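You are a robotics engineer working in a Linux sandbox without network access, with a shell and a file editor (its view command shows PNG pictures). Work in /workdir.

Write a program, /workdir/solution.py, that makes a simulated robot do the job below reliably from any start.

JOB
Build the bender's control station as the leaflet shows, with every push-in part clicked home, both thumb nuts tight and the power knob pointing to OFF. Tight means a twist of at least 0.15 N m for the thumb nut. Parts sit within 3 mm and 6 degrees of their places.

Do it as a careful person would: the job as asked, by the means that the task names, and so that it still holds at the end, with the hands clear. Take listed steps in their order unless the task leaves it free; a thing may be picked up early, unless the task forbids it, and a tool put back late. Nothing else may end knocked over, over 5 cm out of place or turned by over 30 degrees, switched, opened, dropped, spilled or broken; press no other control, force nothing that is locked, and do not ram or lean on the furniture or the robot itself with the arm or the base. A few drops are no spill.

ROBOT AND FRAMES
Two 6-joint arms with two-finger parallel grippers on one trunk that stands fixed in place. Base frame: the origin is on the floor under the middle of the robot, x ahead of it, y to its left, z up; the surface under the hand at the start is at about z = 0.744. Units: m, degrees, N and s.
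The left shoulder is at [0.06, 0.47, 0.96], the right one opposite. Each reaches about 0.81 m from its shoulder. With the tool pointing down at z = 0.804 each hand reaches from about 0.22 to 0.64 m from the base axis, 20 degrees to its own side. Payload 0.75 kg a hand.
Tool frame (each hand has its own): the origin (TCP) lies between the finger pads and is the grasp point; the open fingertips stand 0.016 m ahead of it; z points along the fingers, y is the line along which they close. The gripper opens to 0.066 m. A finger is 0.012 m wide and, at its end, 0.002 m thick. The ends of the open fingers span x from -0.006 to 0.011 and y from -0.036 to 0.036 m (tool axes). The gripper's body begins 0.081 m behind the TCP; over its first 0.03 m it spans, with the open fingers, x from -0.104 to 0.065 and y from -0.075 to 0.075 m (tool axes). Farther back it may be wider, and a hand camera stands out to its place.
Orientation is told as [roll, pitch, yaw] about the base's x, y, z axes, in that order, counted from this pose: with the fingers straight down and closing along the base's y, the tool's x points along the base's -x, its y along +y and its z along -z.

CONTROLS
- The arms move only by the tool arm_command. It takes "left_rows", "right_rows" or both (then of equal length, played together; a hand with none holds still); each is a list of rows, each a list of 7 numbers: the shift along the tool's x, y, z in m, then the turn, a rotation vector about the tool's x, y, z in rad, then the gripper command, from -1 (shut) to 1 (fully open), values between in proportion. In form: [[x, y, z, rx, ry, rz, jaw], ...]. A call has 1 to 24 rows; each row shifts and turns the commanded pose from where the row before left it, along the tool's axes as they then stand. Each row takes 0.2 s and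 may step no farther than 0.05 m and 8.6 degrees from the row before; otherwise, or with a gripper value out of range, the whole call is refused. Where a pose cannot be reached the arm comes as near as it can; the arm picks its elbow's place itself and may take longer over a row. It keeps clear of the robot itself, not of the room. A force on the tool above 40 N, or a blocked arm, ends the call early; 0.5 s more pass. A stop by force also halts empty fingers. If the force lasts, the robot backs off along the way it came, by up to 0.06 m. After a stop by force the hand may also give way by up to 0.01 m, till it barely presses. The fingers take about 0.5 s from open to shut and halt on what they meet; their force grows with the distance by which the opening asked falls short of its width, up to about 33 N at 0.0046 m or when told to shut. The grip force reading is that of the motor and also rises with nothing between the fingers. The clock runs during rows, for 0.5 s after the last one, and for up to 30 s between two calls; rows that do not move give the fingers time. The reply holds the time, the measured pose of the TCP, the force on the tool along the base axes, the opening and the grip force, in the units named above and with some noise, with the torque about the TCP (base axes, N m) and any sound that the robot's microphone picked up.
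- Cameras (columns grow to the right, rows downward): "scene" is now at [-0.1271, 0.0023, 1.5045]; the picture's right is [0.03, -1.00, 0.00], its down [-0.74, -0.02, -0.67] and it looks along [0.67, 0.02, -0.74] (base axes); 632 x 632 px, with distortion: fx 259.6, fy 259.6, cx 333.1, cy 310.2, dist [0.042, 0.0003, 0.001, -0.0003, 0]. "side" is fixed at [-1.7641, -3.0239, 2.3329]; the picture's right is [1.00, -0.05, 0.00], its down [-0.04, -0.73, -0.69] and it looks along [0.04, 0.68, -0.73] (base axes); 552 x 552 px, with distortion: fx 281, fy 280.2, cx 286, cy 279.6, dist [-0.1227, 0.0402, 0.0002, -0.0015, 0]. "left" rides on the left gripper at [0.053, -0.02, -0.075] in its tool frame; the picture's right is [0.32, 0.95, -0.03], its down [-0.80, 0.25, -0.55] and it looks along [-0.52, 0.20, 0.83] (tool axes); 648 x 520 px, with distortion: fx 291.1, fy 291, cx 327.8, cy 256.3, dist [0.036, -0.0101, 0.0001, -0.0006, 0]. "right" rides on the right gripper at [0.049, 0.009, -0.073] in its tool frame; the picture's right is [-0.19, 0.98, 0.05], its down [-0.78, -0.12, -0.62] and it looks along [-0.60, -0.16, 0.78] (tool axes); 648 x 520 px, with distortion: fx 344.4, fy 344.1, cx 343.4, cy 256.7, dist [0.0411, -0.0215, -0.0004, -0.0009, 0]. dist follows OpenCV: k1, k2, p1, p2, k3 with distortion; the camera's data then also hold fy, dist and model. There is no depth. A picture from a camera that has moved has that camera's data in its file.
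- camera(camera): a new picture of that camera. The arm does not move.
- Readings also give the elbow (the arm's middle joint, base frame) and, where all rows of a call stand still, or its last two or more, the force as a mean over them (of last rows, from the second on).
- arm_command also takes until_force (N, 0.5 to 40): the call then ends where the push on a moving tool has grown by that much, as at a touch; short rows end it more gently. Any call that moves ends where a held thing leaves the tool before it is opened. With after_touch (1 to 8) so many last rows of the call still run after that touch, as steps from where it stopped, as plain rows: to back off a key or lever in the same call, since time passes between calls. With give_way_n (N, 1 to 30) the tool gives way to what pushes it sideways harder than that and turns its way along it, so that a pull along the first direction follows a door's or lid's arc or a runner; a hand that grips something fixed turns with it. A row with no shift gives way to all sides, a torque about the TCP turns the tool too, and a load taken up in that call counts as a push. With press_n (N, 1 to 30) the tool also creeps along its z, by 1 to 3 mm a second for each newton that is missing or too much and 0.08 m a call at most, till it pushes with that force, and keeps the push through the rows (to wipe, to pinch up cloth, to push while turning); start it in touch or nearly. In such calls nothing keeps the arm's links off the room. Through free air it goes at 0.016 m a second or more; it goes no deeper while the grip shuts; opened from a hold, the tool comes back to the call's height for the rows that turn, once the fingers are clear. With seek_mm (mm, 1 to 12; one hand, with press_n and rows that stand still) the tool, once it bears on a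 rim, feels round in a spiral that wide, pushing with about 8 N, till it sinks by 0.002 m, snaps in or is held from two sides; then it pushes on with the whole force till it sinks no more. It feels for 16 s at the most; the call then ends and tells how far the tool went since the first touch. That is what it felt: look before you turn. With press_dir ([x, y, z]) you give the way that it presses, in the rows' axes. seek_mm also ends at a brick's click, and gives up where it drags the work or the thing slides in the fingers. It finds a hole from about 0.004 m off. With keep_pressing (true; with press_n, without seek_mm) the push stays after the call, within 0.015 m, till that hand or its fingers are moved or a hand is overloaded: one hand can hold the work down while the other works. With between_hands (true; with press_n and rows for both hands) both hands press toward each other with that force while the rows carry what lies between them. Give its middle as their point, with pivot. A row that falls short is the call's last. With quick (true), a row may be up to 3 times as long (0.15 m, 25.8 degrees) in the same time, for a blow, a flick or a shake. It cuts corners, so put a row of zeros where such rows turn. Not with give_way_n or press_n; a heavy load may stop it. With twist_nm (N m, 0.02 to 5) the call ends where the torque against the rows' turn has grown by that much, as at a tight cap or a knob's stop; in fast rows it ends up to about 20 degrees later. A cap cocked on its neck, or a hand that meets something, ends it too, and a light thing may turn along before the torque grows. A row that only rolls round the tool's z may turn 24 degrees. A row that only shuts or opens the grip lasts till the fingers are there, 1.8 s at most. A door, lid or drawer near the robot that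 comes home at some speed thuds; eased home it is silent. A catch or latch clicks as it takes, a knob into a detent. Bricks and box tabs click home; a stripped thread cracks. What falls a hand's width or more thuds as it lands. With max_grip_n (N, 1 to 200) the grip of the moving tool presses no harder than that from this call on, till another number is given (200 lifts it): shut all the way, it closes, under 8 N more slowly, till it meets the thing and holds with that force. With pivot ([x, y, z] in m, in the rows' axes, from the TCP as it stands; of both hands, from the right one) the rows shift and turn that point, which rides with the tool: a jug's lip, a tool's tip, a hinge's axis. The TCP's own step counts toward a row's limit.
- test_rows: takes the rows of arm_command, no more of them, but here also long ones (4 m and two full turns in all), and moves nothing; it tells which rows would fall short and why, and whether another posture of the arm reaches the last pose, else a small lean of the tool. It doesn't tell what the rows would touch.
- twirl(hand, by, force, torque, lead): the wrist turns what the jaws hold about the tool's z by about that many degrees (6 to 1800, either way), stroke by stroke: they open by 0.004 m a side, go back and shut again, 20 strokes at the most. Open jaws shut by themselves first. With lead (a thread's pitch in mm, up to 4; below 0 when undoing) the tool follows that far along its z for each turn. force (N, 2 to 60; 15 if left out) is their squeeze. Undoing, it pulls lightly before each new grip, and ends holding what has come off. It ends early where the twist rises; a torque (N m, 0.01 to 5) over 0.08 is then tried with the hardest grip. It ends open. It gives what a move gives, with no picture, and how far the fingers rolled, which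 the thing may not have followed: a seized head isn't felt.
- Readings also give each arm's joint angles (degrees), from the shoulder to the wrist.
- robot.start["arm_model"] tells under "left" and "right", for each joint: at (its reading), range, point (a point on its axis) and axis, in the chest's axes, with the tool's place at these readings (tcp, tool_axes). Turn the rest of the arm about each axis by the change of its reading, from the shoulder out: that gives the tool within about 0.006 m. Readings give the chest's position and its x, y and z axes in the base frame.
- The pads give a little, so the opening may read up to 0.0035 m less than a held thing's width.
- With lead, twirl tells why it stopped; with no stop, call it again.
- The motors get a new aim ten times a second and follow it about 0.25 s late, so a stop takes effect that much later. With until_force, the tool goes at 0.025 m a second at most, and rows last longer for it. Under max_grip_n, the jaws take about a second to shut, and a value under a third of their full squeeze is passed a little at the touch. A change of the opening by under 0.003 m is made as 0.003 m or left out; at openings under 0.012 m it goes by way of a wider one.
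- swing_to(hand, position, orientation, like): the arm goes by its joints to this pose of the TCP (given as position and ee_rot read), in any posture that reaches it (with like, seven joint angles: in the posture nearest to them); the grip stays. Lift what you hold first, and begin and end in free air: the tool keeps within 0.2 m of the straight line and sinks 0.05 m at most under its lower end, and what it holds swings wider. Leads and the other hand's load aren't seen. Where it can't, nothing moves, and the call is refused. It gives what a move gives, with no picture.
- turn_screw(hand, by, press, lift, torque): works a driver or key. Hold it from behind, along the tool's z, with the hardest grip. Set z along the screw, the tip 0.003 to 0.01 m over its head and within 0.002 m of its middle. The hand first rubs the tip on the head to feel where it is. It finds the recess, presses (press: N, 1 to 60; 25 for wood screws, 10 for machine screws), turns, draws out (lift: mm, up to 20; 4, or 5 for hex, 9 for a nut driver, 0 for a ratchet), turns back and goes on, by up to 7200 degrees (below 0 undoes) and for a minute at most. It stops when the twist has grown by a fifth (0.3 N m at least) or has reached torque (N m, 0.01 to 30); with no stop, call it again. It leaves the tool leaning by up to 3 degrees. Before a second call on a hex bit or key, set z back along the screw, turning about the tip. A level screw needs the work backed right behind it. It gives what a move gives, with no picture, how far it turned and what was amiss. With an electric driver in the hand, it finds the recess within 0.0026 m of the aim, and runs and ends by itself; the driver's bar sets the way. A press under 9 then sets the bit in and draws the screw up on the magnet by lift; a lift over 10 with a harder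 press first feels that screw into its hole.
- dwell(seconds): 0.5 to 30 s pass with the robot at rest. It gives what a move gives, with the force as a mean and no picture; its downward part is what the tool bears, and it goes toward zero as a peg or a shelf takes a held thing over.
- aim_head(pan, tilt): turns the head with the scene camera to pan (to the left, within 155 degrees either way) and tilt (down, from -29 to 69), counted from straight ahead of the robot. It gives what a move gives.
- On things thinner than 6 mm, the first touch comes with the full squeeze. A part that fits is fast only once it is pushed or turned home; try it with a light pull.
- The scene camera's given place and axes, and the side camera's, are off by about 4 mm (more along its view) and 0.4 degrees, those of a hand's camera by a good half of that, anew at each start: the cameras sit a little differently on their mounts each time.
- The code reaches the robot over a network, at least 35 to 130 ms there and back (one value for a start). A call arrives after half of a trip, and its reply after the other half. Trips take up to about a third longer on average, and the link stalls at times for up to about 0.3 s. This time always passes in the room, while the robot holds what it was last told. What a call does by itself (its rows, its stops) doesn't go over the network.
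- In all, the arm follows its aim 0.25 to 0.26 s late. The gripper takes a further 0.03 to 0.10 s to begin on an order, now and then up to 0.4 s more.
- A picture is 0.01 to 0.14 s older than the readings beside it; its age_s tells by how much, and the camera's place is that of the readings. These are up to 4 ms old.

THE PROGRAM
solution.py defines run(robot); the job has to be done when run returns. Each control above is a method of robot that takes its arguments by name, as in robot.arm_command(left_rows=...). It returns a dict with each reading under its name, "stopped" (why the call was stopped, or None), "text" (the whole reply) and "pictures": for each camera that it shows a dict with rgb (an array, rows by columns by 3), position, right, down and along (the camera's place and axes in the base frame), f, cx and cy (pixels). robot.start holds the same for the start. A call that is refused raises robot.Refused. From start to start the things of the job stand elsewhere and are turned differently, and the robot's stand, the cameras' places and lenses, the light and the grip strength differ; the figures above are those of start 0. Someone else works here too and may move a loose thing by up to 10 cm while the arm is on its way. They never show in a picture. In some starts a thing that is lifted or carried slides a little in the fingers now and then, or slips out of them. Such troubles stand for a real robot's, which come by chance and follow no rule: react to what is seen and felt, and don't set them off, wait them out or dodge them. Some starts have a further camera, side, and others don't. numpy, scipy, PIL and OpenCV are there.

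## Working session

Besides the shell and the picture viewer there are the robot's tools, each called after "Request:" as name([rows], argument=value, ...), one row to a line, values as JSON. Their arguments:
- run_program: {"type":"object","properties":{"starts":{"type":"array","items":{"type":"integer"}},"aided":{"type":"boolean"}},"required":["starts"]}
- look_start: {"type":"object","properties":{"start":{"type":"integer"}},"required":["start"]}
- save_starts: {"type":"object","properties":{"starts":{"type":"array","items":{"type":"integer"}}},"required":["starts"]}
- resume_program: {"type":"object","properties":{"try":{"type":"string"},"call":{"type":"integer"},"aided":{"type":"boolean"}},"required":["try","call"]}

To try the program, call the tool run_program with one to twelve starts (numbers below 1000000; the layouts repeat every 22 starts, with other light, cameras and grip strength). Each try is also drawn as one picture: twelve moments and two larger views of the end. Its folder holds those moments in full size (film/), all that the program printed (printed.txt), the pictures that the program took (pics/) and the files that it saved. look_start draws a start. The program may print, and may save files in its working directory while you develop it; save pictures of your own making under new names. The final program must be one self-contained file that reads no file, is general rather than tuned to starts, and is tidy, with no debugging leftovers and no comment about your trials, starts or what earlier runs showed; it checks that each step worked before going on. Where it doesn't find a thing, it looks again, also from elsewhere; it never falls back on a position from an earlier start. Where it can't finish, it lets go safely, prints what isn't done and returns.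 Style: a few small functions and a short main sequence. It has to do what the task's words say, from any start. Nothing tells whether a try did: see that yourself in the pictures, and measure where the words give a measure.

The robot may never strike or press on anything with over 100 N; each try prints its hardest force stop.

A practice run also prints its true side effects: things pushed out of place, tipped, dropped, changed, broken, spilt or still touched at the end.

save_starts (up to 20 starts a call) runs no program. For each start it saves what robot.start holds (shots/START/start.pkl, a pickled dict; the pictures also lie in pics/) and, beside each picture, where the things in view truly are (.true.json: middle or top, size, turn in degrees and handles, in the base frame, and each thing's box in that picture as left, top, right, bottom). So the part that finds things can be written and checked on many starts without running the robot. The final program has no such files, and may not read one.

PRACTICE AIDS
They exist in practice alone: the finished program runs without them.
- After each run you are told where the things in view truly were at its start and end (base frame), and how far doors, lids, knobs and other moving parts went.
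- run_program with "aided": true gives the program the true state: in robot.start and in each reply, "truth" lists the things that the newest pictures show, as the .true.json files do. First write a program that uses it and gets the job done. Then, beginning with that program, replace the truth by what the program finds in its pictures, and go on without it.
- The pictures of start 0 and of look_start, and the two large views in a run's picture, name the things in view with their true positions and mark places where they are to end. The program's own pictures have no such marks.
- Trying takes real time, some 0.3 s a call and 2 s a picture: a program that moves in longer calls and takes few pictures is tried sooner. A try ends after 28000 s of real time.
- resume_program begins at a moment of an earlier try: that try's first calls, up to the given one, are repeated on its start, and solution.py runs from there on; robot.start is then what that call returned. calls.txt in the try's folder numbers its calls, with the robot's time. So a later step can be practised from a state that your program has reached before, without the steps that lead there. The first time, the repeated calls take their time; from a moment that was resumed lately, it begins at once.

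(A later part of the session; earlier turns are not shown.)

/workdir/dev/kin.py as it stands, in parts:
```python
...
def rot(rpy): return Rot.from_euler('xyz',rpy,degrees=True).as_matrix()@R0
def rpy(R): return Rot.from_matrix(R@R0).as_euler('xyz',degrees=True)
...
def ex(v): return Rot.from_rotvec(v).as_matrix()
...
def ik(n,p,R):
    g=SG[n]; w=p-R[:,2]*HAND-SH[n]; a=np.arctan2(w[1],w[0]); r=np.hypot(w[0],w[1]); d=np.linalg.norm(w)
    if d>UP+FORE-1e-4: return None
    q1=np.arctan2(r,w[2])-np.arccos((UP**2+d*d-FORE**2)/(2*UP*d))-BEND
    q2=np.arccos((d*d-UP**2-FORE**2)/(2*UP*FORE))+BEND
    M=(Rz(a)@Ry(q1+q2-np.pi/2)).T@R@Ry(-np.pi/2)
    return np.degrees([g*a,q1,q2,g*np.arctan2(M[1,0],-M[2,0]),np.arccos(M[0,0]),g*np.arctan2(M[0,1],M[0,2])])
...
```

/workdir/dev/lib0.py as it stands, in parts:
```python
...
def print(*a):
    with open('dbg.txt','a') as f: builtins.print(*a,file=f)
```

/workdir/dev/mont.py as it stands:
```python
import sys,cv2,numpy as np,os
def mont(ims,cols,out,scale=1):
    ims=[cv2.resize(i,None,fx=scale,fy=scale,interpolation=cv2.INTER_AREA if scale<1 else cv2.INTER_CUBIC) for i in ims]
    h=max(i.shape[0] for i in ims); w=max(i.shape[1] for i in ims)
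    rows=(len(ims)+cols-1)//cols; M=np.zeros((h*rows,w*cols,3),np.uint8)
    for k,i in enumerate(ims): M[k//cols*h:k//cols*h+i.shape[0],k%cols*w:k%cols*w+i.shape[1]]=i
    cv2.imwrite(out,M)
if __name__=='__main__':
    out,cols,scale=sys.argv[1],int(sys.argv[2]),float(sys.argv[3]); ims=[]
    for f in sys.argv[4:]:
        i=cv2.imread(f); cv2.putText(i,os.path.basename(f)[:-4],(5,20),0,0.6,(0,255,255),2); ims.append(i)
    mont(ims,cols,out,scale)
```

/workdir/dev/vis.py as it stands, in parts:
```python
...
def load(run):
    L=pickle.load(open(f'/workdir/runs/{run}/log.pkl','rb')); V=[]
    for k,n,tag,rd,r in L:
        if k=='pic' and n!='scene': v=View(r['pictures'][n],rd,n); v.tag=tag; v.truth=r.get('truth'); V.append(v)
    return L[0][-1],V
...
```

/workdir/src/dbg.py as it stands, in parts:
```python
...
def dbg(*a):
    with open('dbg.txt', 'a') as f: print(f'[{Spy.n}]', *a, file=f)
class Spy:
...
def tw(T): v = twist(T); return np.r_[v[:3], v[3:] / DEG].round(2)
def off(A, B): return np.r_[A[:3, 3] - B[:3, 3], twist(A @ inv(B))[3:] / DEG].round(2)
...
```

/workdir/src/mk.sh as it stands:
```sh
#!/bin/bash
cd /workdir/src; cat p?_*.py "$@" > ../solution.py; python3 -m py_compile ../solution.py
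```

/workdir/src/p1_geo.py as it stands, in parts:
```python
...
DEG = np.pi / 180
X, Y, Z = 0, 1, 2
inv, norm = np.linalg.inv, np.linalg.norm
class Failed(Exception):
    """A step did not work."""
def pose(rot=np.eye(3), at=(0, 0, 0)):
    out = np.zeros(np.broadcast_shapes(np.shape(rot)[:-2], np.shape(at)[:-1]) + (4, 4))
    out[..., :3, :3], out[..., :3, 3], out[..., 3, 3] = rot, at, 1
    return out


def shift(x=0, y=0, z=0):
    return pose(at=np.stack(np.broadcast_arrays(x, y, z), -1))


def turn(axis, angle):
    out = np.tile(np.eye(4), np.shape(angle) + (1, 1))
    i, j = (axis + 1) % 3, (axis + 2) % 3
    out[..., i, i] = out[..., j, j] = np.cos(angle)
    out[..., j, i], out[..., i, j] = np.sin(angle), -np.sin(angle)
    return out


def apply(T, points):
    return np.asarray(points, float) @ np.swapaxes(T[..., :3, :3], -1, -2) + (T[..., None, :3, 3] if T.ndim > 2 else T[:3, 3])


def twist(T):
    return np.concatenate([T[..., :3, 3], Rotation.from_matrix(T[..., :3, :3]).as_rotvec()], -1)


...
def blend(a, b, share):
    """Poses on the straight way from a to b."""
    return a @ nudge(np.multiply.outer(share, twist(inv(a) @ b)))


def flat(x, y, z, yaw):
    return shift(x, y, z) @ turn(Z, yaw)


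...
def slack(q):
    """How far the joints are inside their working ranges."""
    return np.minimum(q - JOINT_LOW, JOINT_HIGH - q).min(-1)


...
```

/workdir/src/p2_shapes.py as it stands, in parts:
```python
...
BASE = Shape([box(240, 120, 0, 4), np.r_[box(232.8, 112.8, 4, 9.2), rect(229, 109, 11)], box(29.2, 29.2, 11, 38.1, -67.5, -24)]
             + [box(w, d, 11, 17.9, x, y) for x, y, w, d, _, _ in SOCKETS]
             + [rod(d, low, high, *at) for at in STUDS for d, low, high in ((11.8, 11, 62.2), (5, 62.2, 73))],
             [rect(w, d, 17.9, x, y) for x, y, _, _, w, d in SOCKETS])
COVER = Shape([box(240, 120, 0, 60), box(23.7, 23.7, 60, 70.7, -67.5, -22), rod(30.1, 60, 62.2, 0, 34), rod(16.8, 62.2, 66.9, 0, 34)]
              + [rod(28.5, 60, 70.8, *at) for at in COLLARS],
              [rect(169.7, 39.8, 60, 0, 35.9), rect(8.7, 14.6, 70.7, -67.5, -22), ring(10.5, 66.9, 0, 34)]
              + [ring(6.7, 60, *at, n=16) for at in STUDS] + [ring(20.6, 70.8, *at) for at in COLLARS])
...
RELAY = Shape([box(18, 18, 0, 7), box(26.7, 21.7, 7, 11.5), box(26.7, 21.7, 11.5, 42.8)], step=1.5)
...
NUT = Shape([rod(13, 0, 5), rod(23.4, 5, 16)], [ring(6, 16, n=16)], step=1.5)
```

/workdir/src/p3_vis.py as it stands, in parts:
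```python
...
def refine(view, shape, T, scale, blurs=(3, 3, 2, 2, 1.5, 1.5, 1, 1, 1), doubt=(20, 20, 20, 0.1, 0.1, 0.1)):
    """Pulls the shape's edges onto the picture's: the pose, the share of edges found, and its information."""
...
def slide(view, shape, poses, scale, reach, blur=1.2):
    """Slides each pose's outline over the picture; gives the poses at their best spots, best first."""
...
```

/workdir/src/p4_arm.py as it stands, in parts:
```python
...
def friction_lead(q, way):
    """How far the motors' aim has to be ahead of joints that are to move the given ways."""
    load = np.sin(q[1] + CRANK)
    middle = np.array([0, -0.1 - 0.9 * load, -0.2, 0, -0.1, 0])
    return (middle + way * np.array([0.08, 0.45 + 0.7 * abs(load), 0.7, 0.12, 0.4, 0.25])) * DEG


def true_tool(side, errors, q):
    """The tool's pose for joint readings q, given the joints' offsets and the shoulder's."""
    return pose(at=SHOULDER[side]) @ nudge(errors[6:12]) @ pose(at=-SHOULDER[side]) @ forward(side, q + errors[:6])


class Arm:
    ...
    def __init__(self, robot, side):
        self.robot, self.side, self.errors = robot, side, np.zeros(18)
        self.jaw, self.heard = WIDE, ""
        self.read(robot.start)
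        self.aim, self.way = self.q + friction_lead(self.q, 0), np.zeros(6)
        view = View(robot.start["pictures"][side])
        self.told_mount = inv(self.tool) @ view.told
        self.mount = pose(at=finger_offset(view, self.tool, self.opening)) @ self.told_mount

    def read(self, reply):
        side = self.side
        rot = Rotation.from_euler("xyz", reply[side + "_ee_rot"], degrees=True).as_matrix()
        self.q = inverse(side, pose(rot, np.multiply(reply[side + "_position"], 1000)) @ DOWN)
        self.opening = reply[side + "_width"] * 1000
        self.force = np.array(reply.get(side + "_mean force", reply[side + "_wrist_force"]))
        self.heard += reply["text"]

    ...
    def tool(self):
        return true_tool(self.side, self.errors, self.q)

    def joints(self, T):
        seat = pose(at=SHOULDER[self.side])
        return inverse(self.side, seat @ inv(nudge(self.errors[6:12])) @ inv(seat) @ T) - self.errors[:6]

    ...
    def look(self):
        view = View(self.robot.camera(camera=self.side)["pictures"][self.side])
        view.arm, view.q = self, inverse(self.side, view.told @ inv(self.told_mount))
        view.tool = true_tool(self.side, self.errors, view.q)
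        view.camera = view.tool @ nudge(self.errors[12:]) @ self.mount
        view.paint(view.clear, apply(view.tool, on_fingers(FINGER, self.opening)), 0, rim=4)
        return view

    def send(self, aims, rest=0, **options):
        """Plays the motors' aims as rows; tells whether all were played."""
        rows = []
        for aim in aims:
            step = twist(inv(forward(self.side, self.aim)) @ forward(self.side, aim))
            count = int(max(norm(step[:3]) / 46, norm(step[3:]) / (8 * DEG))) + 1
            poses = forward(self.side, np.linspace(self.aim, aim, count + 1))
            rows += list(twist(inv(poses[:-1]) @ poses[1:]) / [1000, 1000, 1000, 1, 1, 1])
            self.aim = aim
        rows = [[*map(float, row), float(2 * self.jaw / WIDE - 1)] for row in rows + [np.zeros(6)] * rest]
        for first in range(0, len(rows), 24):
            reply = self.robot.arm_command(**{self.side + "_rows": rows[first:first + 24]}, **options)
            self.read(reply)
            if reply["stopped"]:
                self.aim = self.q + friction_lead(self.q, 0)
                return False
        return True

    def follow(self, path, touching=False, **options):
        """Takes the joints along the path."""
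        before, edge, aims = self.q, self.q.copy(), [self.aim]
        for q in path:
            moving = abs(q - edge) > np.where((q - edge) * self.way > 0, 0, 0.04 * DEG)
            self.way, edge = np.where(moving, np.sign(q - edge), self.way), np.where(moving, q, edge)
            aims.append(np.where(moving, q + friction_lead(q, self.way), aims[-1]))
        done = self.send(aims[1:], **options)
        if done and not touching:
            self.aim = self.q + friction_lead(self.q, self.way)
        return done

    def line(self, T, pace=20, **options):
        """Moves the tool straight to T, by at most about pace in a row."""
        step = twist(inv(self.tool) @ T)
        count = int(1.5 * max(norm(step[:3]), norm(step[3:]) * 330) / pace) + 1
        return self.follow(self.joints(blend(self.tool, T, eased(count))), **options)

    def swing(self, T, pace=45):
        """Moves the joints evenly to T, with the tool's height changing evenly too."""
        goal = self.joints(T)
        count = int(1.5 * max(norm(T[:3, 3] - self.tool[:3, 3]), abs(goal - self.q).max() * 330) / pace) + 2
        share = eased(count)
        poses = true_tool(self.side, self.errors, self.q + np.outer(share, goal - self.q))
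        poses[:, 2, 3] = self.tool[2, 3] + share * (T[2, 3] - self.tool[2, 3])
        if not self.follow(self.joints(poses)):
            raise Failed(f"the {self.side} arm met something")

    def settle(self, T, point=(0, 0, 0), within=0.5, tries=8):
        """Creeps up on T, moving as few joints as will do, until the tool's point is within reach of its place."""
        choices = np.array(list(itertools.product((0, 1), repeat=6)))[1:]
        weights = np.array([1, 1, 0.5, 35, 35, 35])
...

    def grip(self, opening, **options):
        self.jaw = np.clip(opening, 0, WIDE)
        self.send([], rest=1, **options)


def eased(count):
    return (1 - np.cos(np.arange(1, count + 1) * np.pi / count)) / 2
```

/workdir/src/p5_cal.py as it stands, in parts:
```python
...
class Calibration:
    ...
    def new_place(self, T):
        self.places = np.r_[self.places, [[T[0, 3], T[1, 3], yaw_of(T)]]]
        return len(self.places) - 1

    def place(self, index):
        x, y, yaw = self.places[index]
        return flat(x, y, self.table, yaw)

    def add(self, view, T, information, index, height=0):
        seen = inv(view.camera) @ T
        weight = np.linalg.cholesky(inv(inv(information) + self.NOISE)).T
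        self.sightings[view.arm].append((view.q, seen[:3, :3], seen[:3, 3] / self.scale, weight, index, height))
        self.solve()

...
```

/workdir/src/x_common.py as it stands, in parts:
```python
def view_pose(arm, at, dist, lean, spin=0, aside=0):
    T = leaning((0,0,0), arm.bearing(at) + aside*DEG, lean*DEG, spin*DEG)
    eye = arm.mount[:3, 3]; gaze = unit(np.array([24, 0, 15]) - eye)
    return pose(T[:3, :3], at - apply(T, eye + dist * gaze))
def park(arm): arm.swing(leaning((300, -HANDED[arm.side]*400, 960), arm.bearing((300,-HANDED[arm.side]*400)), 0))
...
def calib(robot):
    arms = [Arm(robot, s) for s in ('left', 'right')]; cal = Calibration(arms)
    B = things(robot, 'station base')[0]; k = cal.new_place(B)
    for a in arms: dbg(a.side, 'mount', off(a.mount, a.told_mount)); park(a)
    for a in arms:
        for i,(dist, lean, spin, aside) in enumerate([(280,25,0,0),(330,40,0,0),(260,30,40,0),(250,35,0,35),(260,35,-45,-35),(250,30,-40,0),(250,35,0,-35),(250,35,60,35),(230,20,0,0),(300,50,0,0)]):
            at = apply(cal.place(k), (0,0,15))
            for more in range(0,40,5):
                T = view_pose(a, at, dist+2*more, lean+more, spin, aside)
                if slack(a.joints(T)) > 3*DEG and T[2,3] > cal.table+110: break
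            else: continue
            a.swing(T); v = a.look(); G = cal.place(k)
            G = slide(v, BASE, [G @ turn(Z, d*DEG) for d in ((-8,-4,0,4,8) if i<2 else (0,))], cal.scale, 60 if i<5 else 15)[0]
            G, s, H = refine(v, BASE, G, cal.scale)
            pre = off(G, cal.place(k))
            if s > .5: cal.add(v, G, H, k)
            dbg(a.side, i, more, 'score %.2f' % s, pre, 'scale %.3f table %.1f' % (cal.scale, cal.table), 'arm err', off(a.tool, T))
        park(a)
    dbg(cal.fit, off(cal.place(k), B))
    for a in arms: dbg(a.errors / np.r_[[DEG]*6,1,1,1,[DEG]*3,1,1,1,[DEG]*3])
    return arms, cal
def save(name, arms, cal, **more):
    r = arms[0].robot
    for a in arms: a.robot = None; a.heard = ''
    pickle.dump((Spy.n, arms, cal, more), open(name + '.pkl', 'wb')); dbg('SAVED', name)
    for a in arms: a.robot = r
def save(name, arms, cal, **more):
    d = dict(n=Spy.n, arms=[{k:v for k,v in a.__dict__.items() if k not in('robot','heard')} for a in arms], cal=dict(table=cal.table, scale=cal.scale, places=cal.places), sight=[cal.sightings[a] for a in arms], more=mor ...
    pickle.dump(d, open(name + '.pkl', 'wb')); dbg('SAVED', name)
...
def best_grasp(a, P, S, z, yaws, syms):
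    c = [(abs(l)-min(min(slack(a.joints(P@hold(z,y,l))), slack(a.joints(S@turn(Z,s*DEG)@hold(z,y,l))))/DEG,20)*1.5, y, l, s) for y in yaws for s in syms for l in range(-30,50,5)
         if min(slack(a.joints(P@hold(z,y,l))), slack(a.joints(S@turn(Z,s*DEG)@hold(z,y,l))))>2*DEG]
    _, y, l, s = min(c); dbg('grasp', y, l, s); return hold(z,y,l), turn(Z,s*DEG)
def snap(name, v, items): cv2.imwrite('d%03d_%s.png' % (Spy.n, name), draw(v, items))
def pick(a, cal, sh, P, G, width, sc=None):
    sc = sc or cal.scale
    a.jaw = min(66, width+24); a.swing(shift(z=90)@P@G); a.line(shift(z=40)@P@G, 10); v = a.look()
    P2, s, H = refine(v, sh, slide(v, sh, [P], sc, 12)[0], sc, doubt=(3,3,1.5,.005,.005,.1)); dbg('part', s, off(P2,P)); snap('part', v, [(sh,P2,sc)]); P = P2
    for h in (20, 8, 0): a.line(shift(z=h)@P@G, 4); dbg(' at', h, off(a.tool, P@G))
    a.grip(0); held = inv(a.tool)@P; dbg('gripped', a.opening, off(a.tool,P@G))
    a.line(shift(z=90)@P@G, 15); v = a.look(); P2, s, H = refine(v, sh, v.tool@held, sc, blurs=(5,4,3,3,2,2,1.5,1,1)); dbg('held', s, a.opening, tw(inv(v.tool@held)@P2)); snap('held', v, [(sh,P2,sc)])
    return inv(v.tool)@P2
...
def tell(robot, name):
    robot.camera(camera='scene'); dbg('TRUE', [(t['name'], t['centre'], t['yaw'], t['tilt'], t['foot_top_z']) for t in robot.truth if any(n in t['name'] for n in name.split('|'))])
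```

Request:
resume_program(try="012_start0", call=51, aided=true)

```text
start 0: the program ran to its end; ended at 144 s after 16 calls; force stops 2, the hardest at 41 N; side effects: cs block3 is still touched; picture: runs/013_start0/film.png
truly, at the start (base frame, m): control station base middle [0.535, 0.02, 0.782], turned -100.0 degrees; control station cover middle [0.572, 0.31, 0.781], turned -77.0 degrees; plug-in relay middle [0.423, -0.074, 0.766], turned 150.0 degrees; plug-in relay middle [0.51, -0.259, 0.766], turned 177.0 degrees; fuse carrier middle [0.555, -0.175, 0.761], turned -172.0 degrees; fuse carrier middle [0.51, -0.219, 0.761], turned -66.0 degrees; fuse carrier middle [0.557, -0.279, 0.761], turned -58.0 degrees; green contact block middle [0.575, -0.219, 0.764], turned 93.0 degrees; green contact block middle [0.626, -0.146, 0.764], turned -6.0 degrees; red contact block middle [0.343, -0.209, 0.764], turned -94.0 degrees; green button cap middle [0.388, -0.387, 0.756], turned -99.0 degrees; black button cap middle [0.373, 0.239, 0.756], turned -118.0 degrees; stop button cap middle [0.515, -0.318, 0.761], turned -78.0 degrees; power knob middle [0.352, 0.365, 0.76], turned -80.0 degrees; pilot bulb middle [0.292, 0.3, 0.755], turned -44.0 degrees; lamp lens middle [0.583, -0.344, 0.757], turned -76.0 degrees
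truly, at the end (base frame, m): control station base middle [0.539, 0.02, 0.788], turned -100.0 degrees; control station cover middle [0.572, 0.31, 0.781], turned -77.0 degrees; plug-in relay middle [0.423, -0.074, 0.766], turned 150.0 degrees; plug-in relay middle [0.51, -0.259, 0.766], turned 177.0 degrees; fuse carrier middle [0.555, -0.175, 0.761], turned -172.0 degrees; fuse carrier middle [0.51, -0.219, 0.761], turned -66.0 degrees; fuse carrier middle [0.557, -0.279, 0.761], turned -58.0 degrees; green contact block middle [0.575, -0.219, 0.764], turned 93.0 degrees; red contact block middle [0.501, -0.043, 0.784], turned -100.0 degrees; green button cap middle [0.388, -0.387, 0.756], turned -99.0 degrees; black button cap middle [0.373, 0.239, 0.756], turned -118.0 degrees; stop button cap middle [0.515, -0.318, 0.761], turned -78.0 degrees; power knob middle [0.352, 0.365, 0.76], turned -80.0 degrees; pilot bulb middle [0.292, 0.3, 0.755], turned -44.0 degrees; lamp lens middle [0.583, -0.344, 0.757], turned -76.0 degrees; thumb nut middle [0.322, 0.139, 0.752], turned -79.0 degrees
```

```bash
cd /workdir; d=$(ls -d runs/* | tail -1); echo $d; cat $d/dbg.txt | grep -v '^left_\|^chest'
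```

```text
runs/013_start0
[52]    >> the right tool went since the first touch: [0.0006, -0.003, -0.0081]
[52]    >> stopped in row 2 (right hand): it sank and bears again, or is held from two sides; the commanded pose is now the measured one
[52] seek 121.0 [ 3.58 -1.43 -1.17 -0.67  1.5   0.23] [-0.02  0.03  9.84] 27.599999999999998
[52] time: 121.0
right_position: [0.4962, -0.0551, 0.7856]
right_ee_rot: [-3.2, 17.6, -105.8]
right_wrist_force: [-5.0, -3.6, 7.1]
right_mean force: [-0.02, 0.03, 9.84]
right_torque: [0.08, -0.06, 0.03]
right_width: 0.0276
right_gripper_force: 33.5
right_joint angles: [39.4, 54.2, 0.0, 57.5, 15.2, 56.3, 137.6]
right_elbow: [0.275, -0.293, 1.0871]
right joints allow a turn about the tool's z of: [30.0, -310.0]
the right tool went since the first touch: [0.0006, -0.003, -0.0081]
head pan, tilt: [1.7, 47.6]
stopped in row 2 (right hand): it sank and bears again, or is held from two sides; the commanded pose is now the measured one ['stopped', 'text', 'time', 'left_position', 'left_ee_rot', 'left_wrist_force', 'left_mean force', 'left_torque', 'left_width', 'left_gripper_force', 'left_joint angles', 'left_elbow', 'right_position', 'right_ee_rot', 'right_wrist_force', 'right_mean force', 'right_torque', 'right_width', 'right_gripper_force', 'right_joint angles', 'right_elbow', "right joints allow a turn about the tool's z of", 'the right tool went since the first touch', 'chest position', 'chest axes', 'head pan, tilt', 'stopped in row 2 (right hand)', 'truth', 'pictures']
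[53] 5 122.8 [ 3.7  -1.51 -1.07 -0.67  1.5   0.23] [-0.57 -0.7   9.75] 27.599999999999998
[54] 10 124.6 [ 3.73 -1.49 -1.19 -0.86  1.43 -0.02] [-5.92 -6.17 16.86] 27.599999999999998
[55]    >> heard: snap
[55] 15 126.3 [ 4.09 -1.86 -2.13 -1.07  1.24  0.13] [-6.39 -5.64 20.51] 27.599999999999998
[56] 20 128.2 [ 4.12 -1.75 -2.32 -1.06  1.34  0.14] [-1.58 -1.64 29.58] 27.599999999999998
[57] 25 129.9 [ 4.32 -1.71 -2.33 -1.06  1.34  0.14] [ 5.2   3.22 35.47] 27.599999999999998
[58]    >> stopped in row 3 (right hand): the force on the tool passed its limit at 41 N (the readings are from after the stop); the commanded pose is now the measured one
[58] 30 131.1 [ 4.07 -2.1  -3.22 -1.14  1.54  0.18] [-3.3 -3.2  5.6] 27.599999999999998
[59]    >> stopped in row 5 (right hand): the force on the tool passed its limit at 41 N (the readings are from after the stop); the commanded pose is now the measured one
[59] 35 132.5 [ 4.23 -2.26 -4.41 -1.13  1.65 -0.01] [11.47  8.77 39.94] 27.599999999999998
[60] 0 134.3 [ 4.29 -2.27 -4.3  -0.95  1.53  0.03] [-4.49 -3.3   3.94] 27.599999999999998
[61] [{'name': 'control station base', 'centre': [0.532, 0.015, 0.782], 'size': [0.246, 0.123, 0.075], 'yaw': -100.0, 'tilt': 0, 'foot_top_z': [0.744, 0.82]}, {'name': 'red contact block', 'centre': [0.494, -0.048, 0.775], 'size': [0.016, 0.029, 0.039], 'yaw': -100.0, 'tilt': 0, 'foot_top_z': [0.756, 0.795]}]
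[62] -5 136.2 [ 4.39 -1.83 -3.12 -0.89  1.22  0.28] [-6.4  -4.78 -3.3 ] 27.599999999999998
[63] -10 138.1 [ 3.39 -0.25 -0.98 -0.67  1.49  0.42] [-6.45 -5.17 -5.3 ] 27.599999999999998
[64] -15 139.8 [ 2.54  0.6  -0.65 -0.55  1.69  0.2 ] [-2.35 -2.05 -6.92] 27.599999999999998
[65] -20 141.7 [ 0.07  2.14  3.01 -0.33  2.06  0.33] [-0.58 -0.13 -6.97] 27.599999999999998
[66] -25 143.5 [-1.79  3.64  4.58 -0.    2.44  0.15] [ 1.49  0.68 -8.22] 27.599999999999998
[67] [{'name': 'control station base', 'centre': [0.539, 0.02, 0.788], 'size': [0.246, 0.123, 0.075], 'yaw': -100.0, 'tilt': 3, 'foot_top_z': [0.744, 0.831]}, {'name': 'red contact block', 'centre': [0.501, -0.043, 0.784], 'size': [0.016, 0.029, 0.039], 'yaw': -100.0, 'tilt': 3, 'foot_top_z': [0.764, 0.804]}]
```

```bash
cd /workdir/dev; cat > /tmp/g.py <<'E'
import sys; sys.path.insert(0,'/workdir/dev')
from kin import *
from scipy.optimize import least_squares
np.set_printoptions(precision=2)
for s in (1,8,15,19):
    L=pickle.load(open(f'/workdir/runs/006_start{s}/log.pkl','rb')); st=L[0][-1]
    for n in('left','right'):
        p=p0=np.array(st[n+'_position']);R=R00=rot(st[n+'_ee_rot']); X=[]
        for k,nn,rows,kw,r in L:
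            if k!='cmd' or nn!=n: continue
            Q=[ik(n,p,R)]
            for row in rows: p=p+R@row[:3]; R=R@ex(row[3:6]); Q.append(ik(n,p,R))
            if r['stopped'] or 'reach' in r['text'] or any(q is None for q in Q): break
            q=ik(n,np.array(r[n+'_position']),rot(r[n+'_ee_rot']))
            d=np.diff(Q,axis=0); d=d[abs(d).sum(1)>0]
            if len(d) and q[2]>35: X.append((p,R,q,np.where(abs(d[-2:].sum(0))>1,np.sign(d[-1]),0)))
        if len(X)<20: continue
        q=np.array([x[2] for x in X]); sg=np.array([x[3] for x in X]); ld=np.sin(np.radians(q[:,1])+BEND)
        def res(x):
            e=np.array([ik(n,p0+x[:3]/1e3+ex(np.radians(x[3:6]))@(p-p0),ex(np.radians(x[3:6]))@R) for p,R,_,_ in X])-q
            e-=sg*x[6:12]; e[:,1]-=x[12]+x[13]*ld+x[14]*ld*sg[:,1]; e[:,2]-=x[15]
            return (e*(sg!=0)).ravel()
        r=least_squares(res,np.zeros(16)); x=r.x
        print(s,n,'aim0-q0',ik(n,p0+x[:3]/1e3,ex(np.radians(x[3:6]))@R00)-ik(n,p0,R00),'rpy',rpy(ex(np.radians(x[3:6]))@R00),'band',x[6:12],x[12:],r.fun.reshape(-1,6).std(0))
E
OMP_NUM_THREADS=1 python3 /tmp/g.py
```

```text
1 left aim0-q0 [-0.01 -1.14 -0.34  0.03  0.32 -0.12] rpy [-0.33 -0.22 -0.21] band [0.17 0.88 0.48 0.18 0.2  0.22] [-0.93 -1.06  0.32 -0.17] [0.12 0.21 0.35 0.19 0.27 0.25]
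1 right aim0-q0 [ 0.01 -1.44 -0.1  -0.19 -0.17 -0.06] rpy [ 0.47 -0.67  0.06] band [0.13 0.91 0.54 0.2  0.3  0.18] [-0.73 -1.46  0.33 -0.58] [0.11 0.34 0.42 0.17 0.32 0.2 ]
8 left aim0-q0 [ 0.   -0.95 -0.13 -0.15  0.01  0.06] rpy [-0.04 -0.48  0.06] band [0.14 0.68 0.42 0.14 0.27 0.21] [-0.95 -0.95  0.79 -0.24] [0.09 0.2  0.29 0.14 0.23 0.14]
8 right aim0-q0 [ 0.29 -0.34 -0.83  0.01  0.08  0.12] rpy [0.62 0.87 0.15] band [0.15 1.01 0.38 0.22 0.19 0.2 ] [-0.42 -1.29  0.19 -0.68] [0.1  0.22 0.33 0.18 0.19 0.2 ]
15 right aim0-q0 [-0.1  -0.64 -0.34 -0.03  0.05 -0.08] rpy [ 0.05 -0.16 -0.02] band [0.19 0.78 0.43 0.19 0.24 0.21] [-0.69 -0.77  0.33 -0.44] [0.17 0.31 0.42 0.23 0.29 0.33]
19 left aim0-q0 [-0.09 -1.04 -0.07  0.08 -0.23 -0.18] rpy [-0.49 -0.48 -0.1 ] band [0.17 0.53 0.35 0.16 0.2  0.23] [-0.48 -1.39  0.92 -0.41] [0.1  0.24 0.28 0.18 0.24 0.27]
19 right aim0-q0 [-0.05 -0.73 -0.39  0.06  0.12 -0.03] rpy [ 0.72  0.78 -0.03] band [0.17 1.01 0.5  0.19 0.26 0.17] [-0.76 -0.94  0.15 -0.54] [0.08 0.24 0.34 0.2  0.26 0.19]
```

```bash
cd /workdir; python3 - <<'E'
import sys,cv2,pickle,glob; sys.path.insert(0,'dev')
from mont import mont
import numpy as np
ims=[]
for s in range(0,22):
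    st=pickle.load(open(f'shots/{s}/start.pkl','rb')); p=st['pictures']['scene']
    d=np.array([.55,0,.8])-p['position']; u=(p['cx']+p['f']*d@p['right']/(d@p['along']),p['cy']+p['f']*d@p['down']/(d@p['along']))
    im=cv2.resize(cv2.getRectSubPix(p['rgb'][...,::-1].copy(),(400,220),u),None,fx=1.2,fy=1.2); cv2.putText(im,str(s),(5,20),0,.7,(0,255,255),2); ims.append(im)
mont(ims,4,'v/a.png')
E
```

```text
(no output)
```

View /workdir/v/a.png

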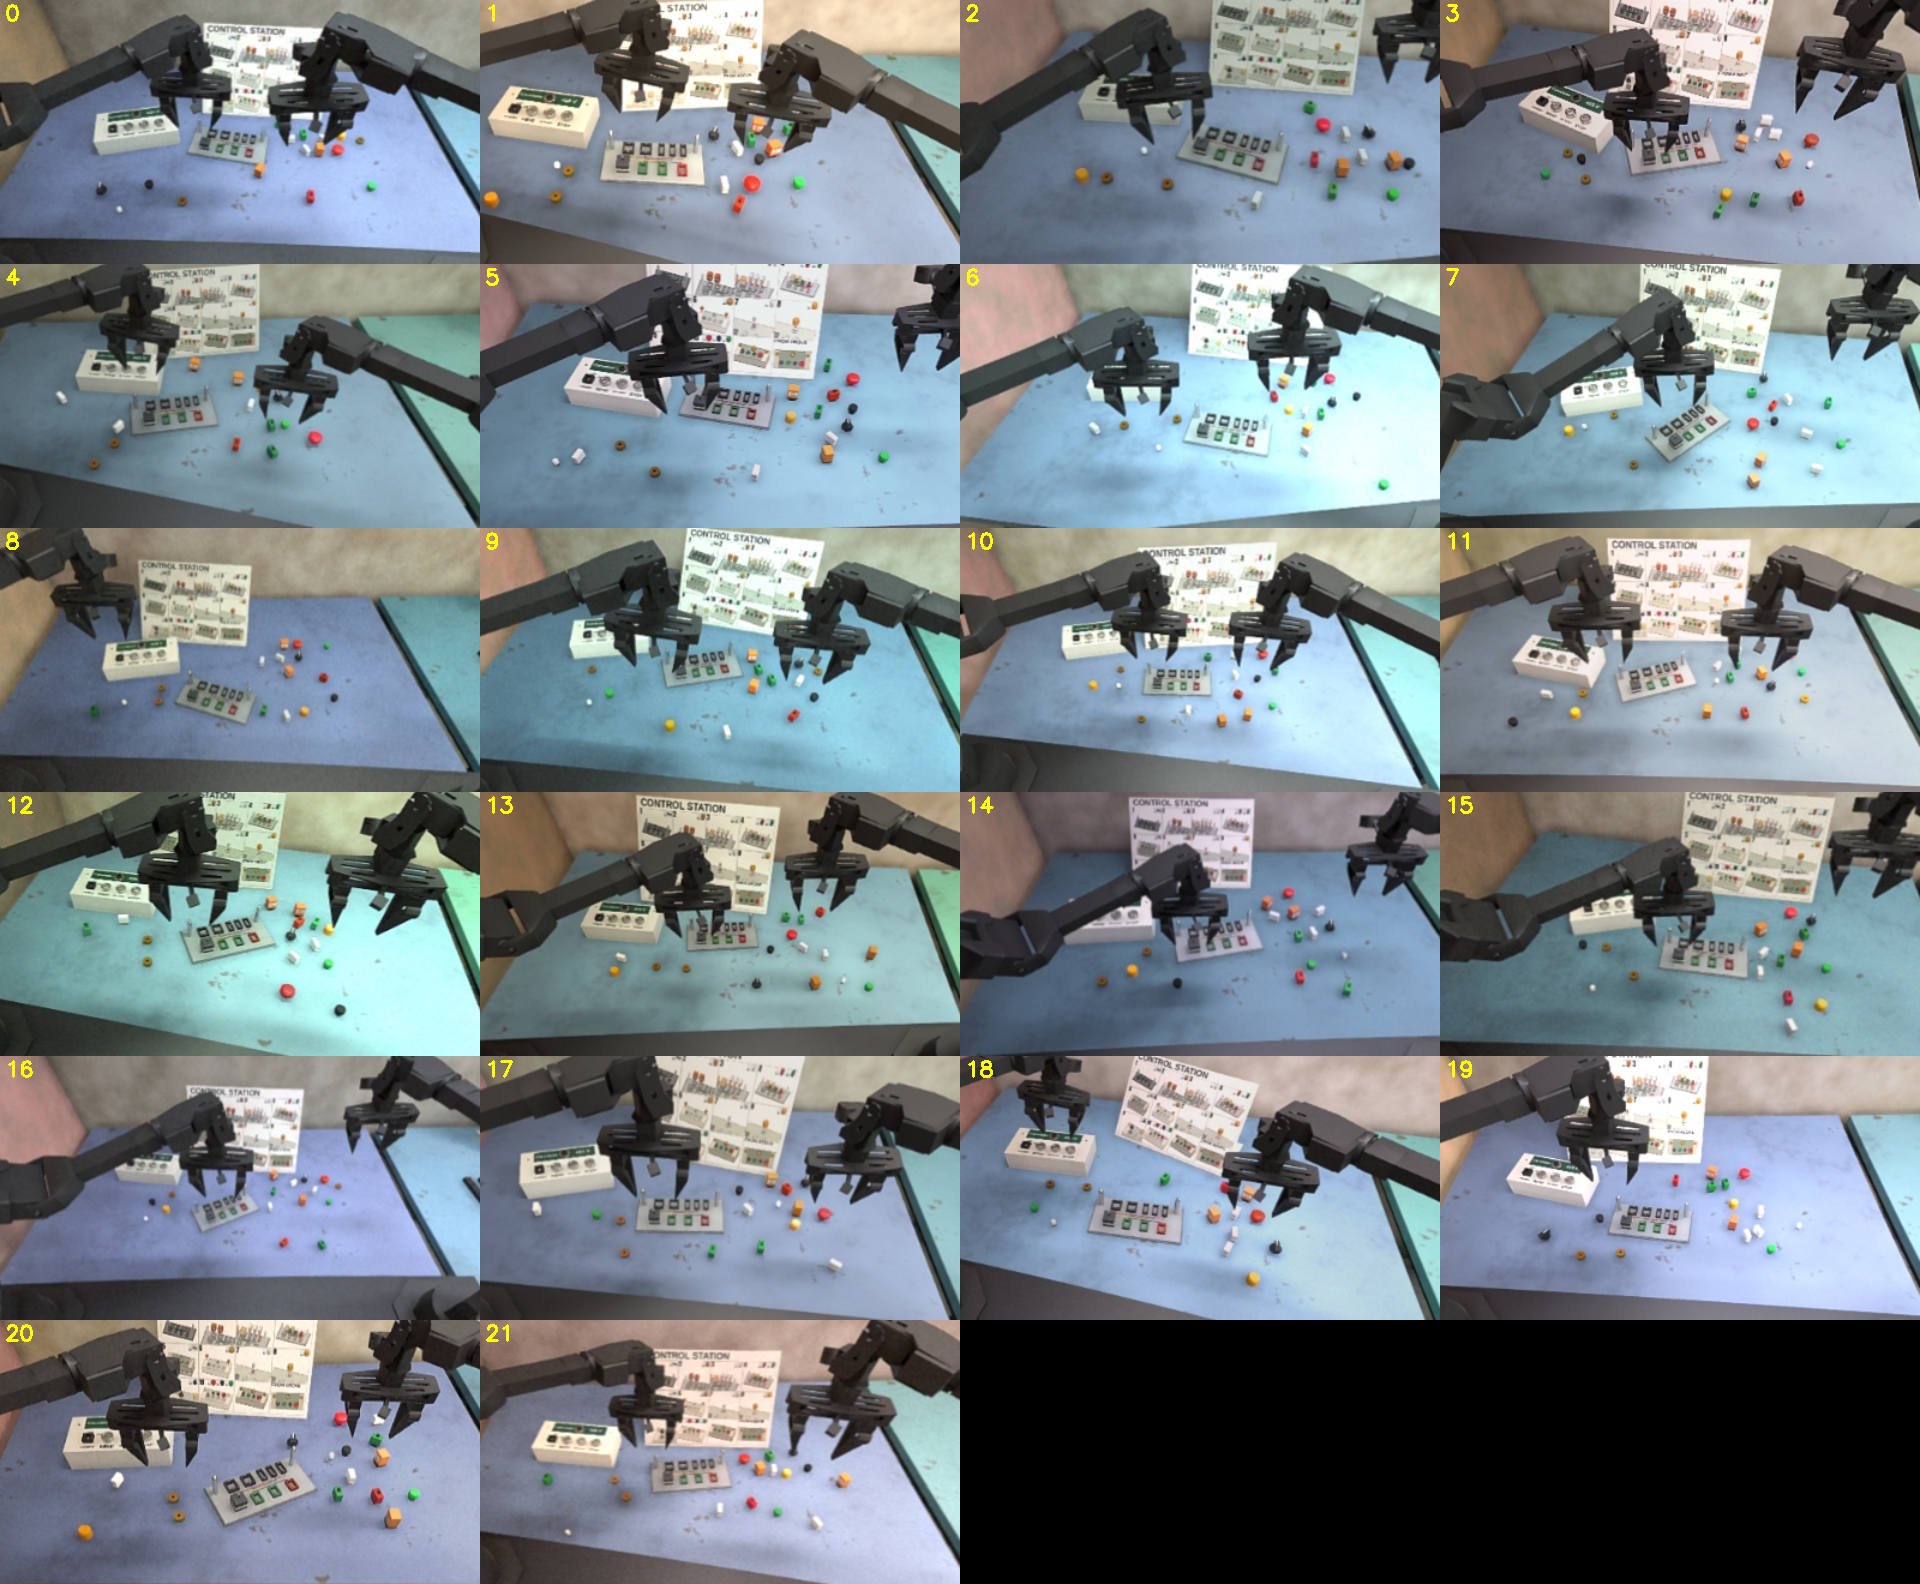

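```bash
cd /workdir/src; python3 - <<'E'
s=open('p4_arm.py').read()
s=s.replace('''    middle = np.array([0, -0.1 - 0.9 * load, -0.2, 0, -0.1, 0])
    return (middle + way * np.array([0.08, 0.45 + 0.7 * abs(load), 0.7, 0.12, 0.4, 0.25])) * DEG''','''    middle = np.array([0, -0.7 - 1.1 * load, -0.45, 0, 0, 0])
    return (middle + way * np.array([0.08, 0.7 + 0.45 * abs(load), 0.3, 0.12, 0.22, 0.15])) * DEG''')
s=s.replace('''        self.aim, self.way = self.q + friction_lead(self.q, 0), np.zeros(6)
''','''        self.aim, self.goal = self.q - np.array([0, 0.9, 0.3, 0, 0, 0]) * DEG, self.q
        self.way, self.trim = np.zeros(6), np.zeros(6)
''')
s=s.replace('''                self.aim = self.q + friction_lead(self.q, 0)
                return False''','''                self.aim, self.goal, self.trim = self.q, self.q, np.zeros(6)
                return False''')
a=s.index('    def follow'); b=s.index('    def grip')
s=s[:a]+'''    def follow(self, path, touching=False, **options):
        """Takes the joints along the path, and learns from how far they end off it."""
        aims, edge = [], self.goal
        for q in path:
            moving = abs(q - edge) > np.where((q - edge) * self.way > 0, 0, 0.3 * DEG)
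            self.way, edge = np.where(moving, np.sign(q - edge), self.way), np.where(moving, q, edge)
            aims.append(q + friction_lead(q, self.way) + self.trim)
        self.goal = path[-1]
        done = self.send(aims, **options)
        if done and not touching:
            self.trim = self.trim + 0.5 * (self.goal - self.q).clip(-DEG, DEG)
        return done

    def line(self, T, pace=20, **options):
        """Moves the tool straight to T, by at most about pace in a row."""
        start = true_tool(self.side, self.errors, self.goal)
        step = twist(inv(start) @ T)
        count = int(1.5 * max(norm(step[:3]), norm(step[3:]) * 330) / pace) + 1
        return self.follow(self.joints(blend(start, T, eased(count))), **options)

    def swing(self, T, pace=45):
        """Moves the joints evenly to T, with the tool's height changing evenly too."""
        goal = self.joints(T)
        count = int(1.5 * max(norm(T[:3, 3] - self.tool[:3, 3]), abs(goal - self.q).max() * 330) / pace) + 2
        share = eased(count)
        poses = true_tool(self.side, self.errors, self.q + np.outer(share, goal - self.q))
        poses[:, 2, 3] = self.tool[2, 3] + share * (T[2, 3] - self.tool[2, 3])
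        if not self.follow(self.joints(poses)):
            raise Failed(f"the {self.side} arm met something")

'''+s[b:]
open('p4_arm.py','w').write(s)
s=open('x_common.py').read()
s=s.replace("""            G = slide(v, BASE, [G @ turn(Z, d*DEG) for d in ((-8,-4,0,4,8) if i<2 else (0,))], cal.scale, 60 if i<5 else 15)[0]
            G, s, H = refine(v, BASE, G, cal.scale)""","""            Gs = slide(v, BASE, [pose(at=(G[:3,3]-v.camera[:3,3])*f) @ G @ turn(Z, d*DEG) for d in ((-6,-3,0,3,6) if i<2 else (0,)) for f in ((-.08,-.04,0,.04,.08) if i<3 else (0,))], cal.scale, 50 if i<5 else 15)[:3]
            G, s, H = max((refine(v, BASE, refine(v, BASE, G, cal.scale)[0], cal.scale) for G in Gs), key=lambda r: r[1])""")
s+='''
def put(a, S, held, width):
    a.swing(shift(z=85)@S@inv(held))
    for h in (30,10,3): a.line(shift(z=h)@S@inv(held), 8)
    a.line(shift(z=-2)@S@inv(held), 3, touching=True); dbg('put', tw(inv(S)@a.tool@held), a.force)
    a.grip(width+20); a.line(shift(z=85)@S@inv(held), 12)
def refit(a, cal, sh, T, name, h=15, dist=230):
    at = apply(T,(0,0,h))
    for lean in range(5,45,5):
        V = view_pose(a, at, dist, lean)
        if slack(a.joints(V))>3*DEG: break
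    a.swing(V); v = a.look()
    T2, s, H = refine(v, sh, slide(v, sh, [T@turn(Z,d*DEG) for d in range(-20,21,4)], cal.scale, 50)[0], cal.scale); dbg('refit', name, s, off(T2,T)); snap(name, v, [(sh,T2,cal.scale)])
    return v, T2, H
'''
open('x_common.py','w').write(s)
E
cat > x6.py <<'E'
def run(robot):
    robot = Spy(robot); arms, cal = calib(robot); L, R = arms; sc = cal.scale; z = cal.table
    for a, sh, P, S, zz, yaws, syms, w, k in ((R,RELAY,flat(423,-74,z,150*DEG),flat(420,-280,z,150*DEG),25,(0,180),(0,180),22,sc),(L,NUT,flat(322,139,z,0),flat(290,220,z,0),9,range(0,360,30),range(0,360,30),24,1)):
        G, sym = best_grasp(a, P, S, zz, yaws, syms); held = pick(a, cal, sh, P, G, w, k); put(a, S@sym, held, w)
    B = cal.place(0); W = flat(335,0,z,-90*DEG); K = shift(-67.5*sc,-24*sc,0); a = L
    G, _ = best_grasp(a, B@K, W@K, 26, (0,90,180,270), (0,)); G = K@G
    a.jaw = 52; a.swing(shift(z=90)@B@G)
    for h in (40,15,0): a.line(shift(z=h)@B@G, 8)
    a.grip(0); dbg('block', a.opening)
    for T in blend(B, W, np.arange(1,5)/4): a.line(T@G, 10, touching=True); dbg(off(a.tool,T@G), a.force, a.opening)
    a.goal = a.q; a.follow([a.q], touching=True); a.grip(52); a.line(shift(z=90)@a.tool)
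    k = None
    for a in (L,R):
        v, B, H = refit(a, cal, BASE, W, 'base'); k = k or cal.new_place(B); cal.add(v,B,H,k); park(a)
    v, C, H = refit(L, cal, COVER, flat(572,310,z,-77*DEG), 'cover', 50); cal.add(v,C,H,cal.new_place(C)); dbg(cal.fit, cal.table, cal.scale)
    save('moved', arms, cal)
    a = L; C = cal.place(2); B = cal.place(1); sc = cal.scale; S = B@shift(z=4*sc); K = shift(-22.5*sc,-22*sc,0)
    G, _ = best_grasp(a, C@K, S@K, 68*sc, (135,315), (0,)); G = K@G
    a.jaw = 48; a.swing(shift(z=50)@C@G); a.line(shift(z=25)@C@G, 6); v=a.look(); C2,s,H = refine(v,COVER,C,sc); dbg('cover',s,off(C2,C)); snap('c',v,[(COVER,C2,sc)]); C=C2
    for h in (12,5,0): a.line(shift(z=h)@C@G, 4)
    a.grip(0); dbg('collar', a.opening, off(a.tool,C@G)); held = inv(a.tool)@C
    def inhand():
        v=a.look(); P2,s,H = refine(v,COVER,v.tool@held,sc,blurs=(8,6,5,4,3,3,2,2,1.5,1,1)); dbg('held',s,tw(inv(v.tool@held)@P2),a.force,a.opening); snap('h',v,[(COVER,P2,sc)]); return inv(v.tool)@P2
    a.line(shift(z=20)@C@G, 4); held = inhand()
    a.line(shift(z=100)@C@G, 10); held = inhand()
    a.swing(shift(z=100)@S@inv(held), 20); held = inhand()
    for h in (80,50,30,20,15): a.line(shift(z=h)@S@inv(held), 5); dbg(h, tw(inv(S)@a.tool@held), a.force)
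    held = inhand(); save('over', arms, cal, S=S, held=held)
    a.send([], rest=2, press_n=10, seek_mm=4, press_dir=list(map(float,-a.tool[2,:3]))); dbg('seek', tw(inv(S)@a.tool@held), a.force, a.opening); held = inhand(); dbg(tw(inv(S)@a.tool@held))
    a.grip(48); a.line(shift(z=70)@a.tool); refit(a, cal, COVER, S, 'cover', 50); tell(robot, 'station')
E
./mk.sh dbg.py x_common.py x6.py
```

```text
(no output)
```

Request:
run_program(starts=[0], aided=true)

```text
start 0: the program ran to its end; ended at 261 s after 121 calls; force stops 0; side effects: none; picture: runs/014_start0/film.png
truly, at the start (base frame, m): control station base middle [0.535, 0.02, 0.782], turned -100.0 degrees; control station cover middle [0.572, 0.31, 0.781], turned -77.0 degrees; plug-in relay middle [0.423, -0.074, 0.766], turned 150.0 degrees; plug-in relay middle [0.51, -0.259, 0.766], turned 177.0 degrees; fuse carrier middle [0.555, -0.175, 0.761], turned -172.0 degrees; fuse carrier middle [0.51, -0.219, 0.761], turned -66.0 degrees; fuse carrier middle [0.557, -0.279, 0.761], turned -58.0 degrees; green contact block middle [0.575, -0.219, 0.764], turned 93.0 degrees; green contact block middle [0.626, -0.146, 0.764], turned -6.0 degrees; red contact block middle [0.343, -0.209, 0.764], turned -94.0 degrees; green button cap middle [0.388, -0.387, 0.756], turned -99.0 degrees; black button cap middle [0.373, 0.239, 0.756], turned -118.0 degrees; stop button cap middle [0.515, -0.318, 0.761], turned -78.0 degrees; power knob middle [0.352, 0.365, 0.76], turned -80.0 degrees; pilot bulb middle [0.292, 0.3, 0.755], turned -44.0 degrees; lamp lens middle [0.583, -0.344, 0.757], turned -76.0 degrees
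truly, at the end (base frame, m): control station base middle [0.35, 0.01, 0.782], turned -84.0 degrees; control station cover middle [0.35, 0.009, 0.787], turned -84.0 degrees; plug-in relay middle [0.418, -0.281, 0.766], turned 150.0 degrees; plug-in relay middle [0.51, -0.259, 0.766], turned 177.0 degrees; fuse carrier middle [0.555, -0.175, 0.761], turned -172.0 degrees; fuse carrier middle [0.51, -0.219, 0.761], turned -66.0 degrees; fuse carrier middle [0.557, -0.279, 0.761], turned -58.0 degrees; green contact block middle [0.575, -0.219, 0.764], turned 93.0 degrees; green contact block middle [0.626, -0.146, 0.764], turned -6.0 degrees; red contact block middle [0.343, -0.209, 0.764], turned -94.0 degrees; green button cap middle [0.388, -0.387, 0.756], turned -99.0 degrees; black button cap middle [0.373, 0.239, 0.756], turned -118.0 degrees; stop button cap middle [0.515, -0.318, 0.761], turned -78.0 degrees; power knob middle [0.352, 0.365, 0.76], turned -80.0 degrees; pilot bulb middle [0.292, 0.3, 0.755], turned -44.0 degrees; lamp lens middle [0.583, -0.344, 0.757], turned -76.0 degrees
```

```bash
cd /workdir; d=$(ls -d runs/* | tail -1); echo $d; tail -n +19 $d/dbg.txt; python3 dev/mont.py v/a.png 3 0.5 $(ls $d/d*.png | tail -9)
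```

```text
runs/014_start0
[37] right 8 0 score 0.74 [ 0.13 -0.27 -0.27 -0.05 -0.03 -0.06] scale 1.021 table 745.4 arm err [ 0.89 -2.59 -2.2   0.03  0.17 -0.03]
[38] [1.7  4.58 0.94 3.36 3.58 5.35 1.37 1.77 1.6  3.56 1.76 1.43 1.65 1.44 1.77 2.16 1.91] [1.27 0.89 1.36 0.   0.   0.47]
[38] [-0.09 -0.26  0.   -0.7   0.49 -1.01  0.31 -1.39 -0.55  0.05  0.17  0.01 -0.22 -0.14 -0.    0.21 -0.17  0.01]
[38] [ 0.63 -0.4   0.04 -1.53 -0.94 -4.54 -0.31  1.39  0.4  -0.19  0.28  0.04 -0.15  0.15 -0.07 -0.21 -0.2  -0.03]
[38] grasp 0 0 0
[42] part 0.7561758899222355 [ 2.15  0.64 -1.57 -0.06 -0.71 -0.34]
[43]  at 20 [-0.08 -1.11 21.57 -0.13  0.07 -0.03]
[44]  at 8 [ 0.35  0.09  9.31  0.04 -0.39  0.01]
[45]  at 0 [-1.85 -1.22 -2.75 -0.52  0.38  0.03]
[46] gripped 21.5 [-0.87 -0.39 -2.82 -0.24  0.07  0.04]
[48] held 0.8612621009406305 21.5 [ 1.09  1.1  -0.31  0.05 -1.62  0.2 ]
[53] put [ 0.59  0.58 -1.44  0.12 -0.03 -0.11] [ 2.  -0.6  3. ]
[55] grasp 0 0 300
[58] part 0.6775103719850142 [-1.07 -0.66  3.68  0.03 -0.02 -0.5 ]
[59]  at 20 [ 0.35 -0.25 20.05  0.02  0.12  0.11]
[60]  at 8 [ 0.71 -0.92  9.04 -0.19 -0.08  0.19]
[61]  at 0 [ 0.28 -0.06 -0.36 -0.1   0.04  0.08]
[62] gripped 23.900000000000002 [ 0.18  0.03 -0.66 -0.1   0.04 -0.22]
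[64] held 0.6438095833475923 23.900000000000002 [-0.26 -0.37 -0.98  0.94 -0.16  0.11]
[69] put [ 0.68  1.12  2.68  0.15 -0.38 -0.07] [-0.7  1.4 14.5]
[71] grasp 270 -10 0
[77] block 31.5
[78] [ 4.68  6.64 -4.66  0.25 -0.1   1.56] [ 9.9 -5.2 -4.4] 31.5
[79] [ 6.61  6.45 -5.82  0.11 -0.15  1.32] [ 6.9 -4.6 -4.3] 31.7
[80] [ 5.33  5.69 -6.34  0.26  0.29  1.14] [ 6.3 -5.  -5.7] 31.9
[81] [ 3.84  2.93 -6.13  0.39  0.23  1.27] [ 5.  -4.9 -8.1] 32.300000000000004
[87] refit base 0.7794112225857369 [17.51  6.51 -0.08 -0.09  0.21  5.56]
[91] refit base 0.3408769699531603 [14.63  4.92  4.59  0.88 -1.12  6.69]
[94] refit cover 0.8102371148639854 [ 0.34  2.07 -0.78 -0.03 -0.12  0.52]
[94] [ 1.63  4.76  1.24  3.67  3.54  5.    1.79  1.96  2.35  1.7   1.66  3.56  1.48  1.59  1.43  1.44  1.96  2.2   2.28 29.84] 745.1774050396805 1.0199757780560477
[94] SAVED moved
[94] grasp 135 0 0
[97] cover 0.8211444184183931 [-0.26  0.04 -0.2   0.07 -0.05 -0.  ]
[101] collar 28.299999999999997 [-1.03  1.2  -2.24 -0.02  0.16  0.06]
[103] held 0.7746986599782988 [-0.9  -1.24 -0.38  0.07 -0.14 -0.08] [-0.4  0.4 -6.4] 28.299999999999997
[105] held 0.7560543797085889 [ 0.01  0.   -0.02 -0.01  0.01  0.02] [-0.1  0.  -5.3] 28.299999999999997
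[108] held 0.7842824867609113 [-0.14  0.   -0.1  -0.09  0.05  0.07] [-1.5  4.  -4. ] 28.299999999999997
[109] 80 [ 3.12  0.64 83.97  0.07 -0.4  -0.18] [ 0.8 -1.4  0.6]
[110] 50 [ 1.55 -0.69 52.26  0.13 -0.34 -0.14] [ 1.8 -1.5 -0.2]
[111] 30 [ 0.46 -1.38 30.89  0.11 -0.2  -0.18] [-0.7  0.5 -0.6]
[112] 20 [ 1.09 -0.39 21.33  0.11 -0.06 -0.19] [ 0.6 -1.6 -0.7]
[113] 15 [ 1.11 -0.31 15.38  0.18 -0.13 -0.2 ] [ 1.5 -2.2 -0.1]
[114] held 0.7795325596143596 [-0.02  0.01 -0.02  0.01  0.01  0.  ] [ 1.5 -2.2 -0.1] 28.299999999999997
[114] SAVED over
[115]    >> the left tool went since the first touch: [-0.0016, 0.0037, 0.0001]
[115] seek [-3.16 -1.39  0.7  -0.54 -0.14 -0.33] [-0.9   0.89  7.12] 28.5
[116] held 0.7659442103323122 [-0.24  0.51  0.03  0.5   0.24  0.51] [-0.9   0.89  7.12] 28.5
[116] [-3.4  -0.87  0.73 -0.04  0.11  0.18]
[120] refit cover 0.8575893212381668 [-0.78  3.1   1.57  0.05 -0.36  0.18]
[121] TRUE [('control station base', [0.35, 0.01, 0.782], -84.0, 0, [0.744, 0.82]), ('control station cover', [0.35, 0.009, 0.787], -84.0, 0, [0.75, 0.823])]
```

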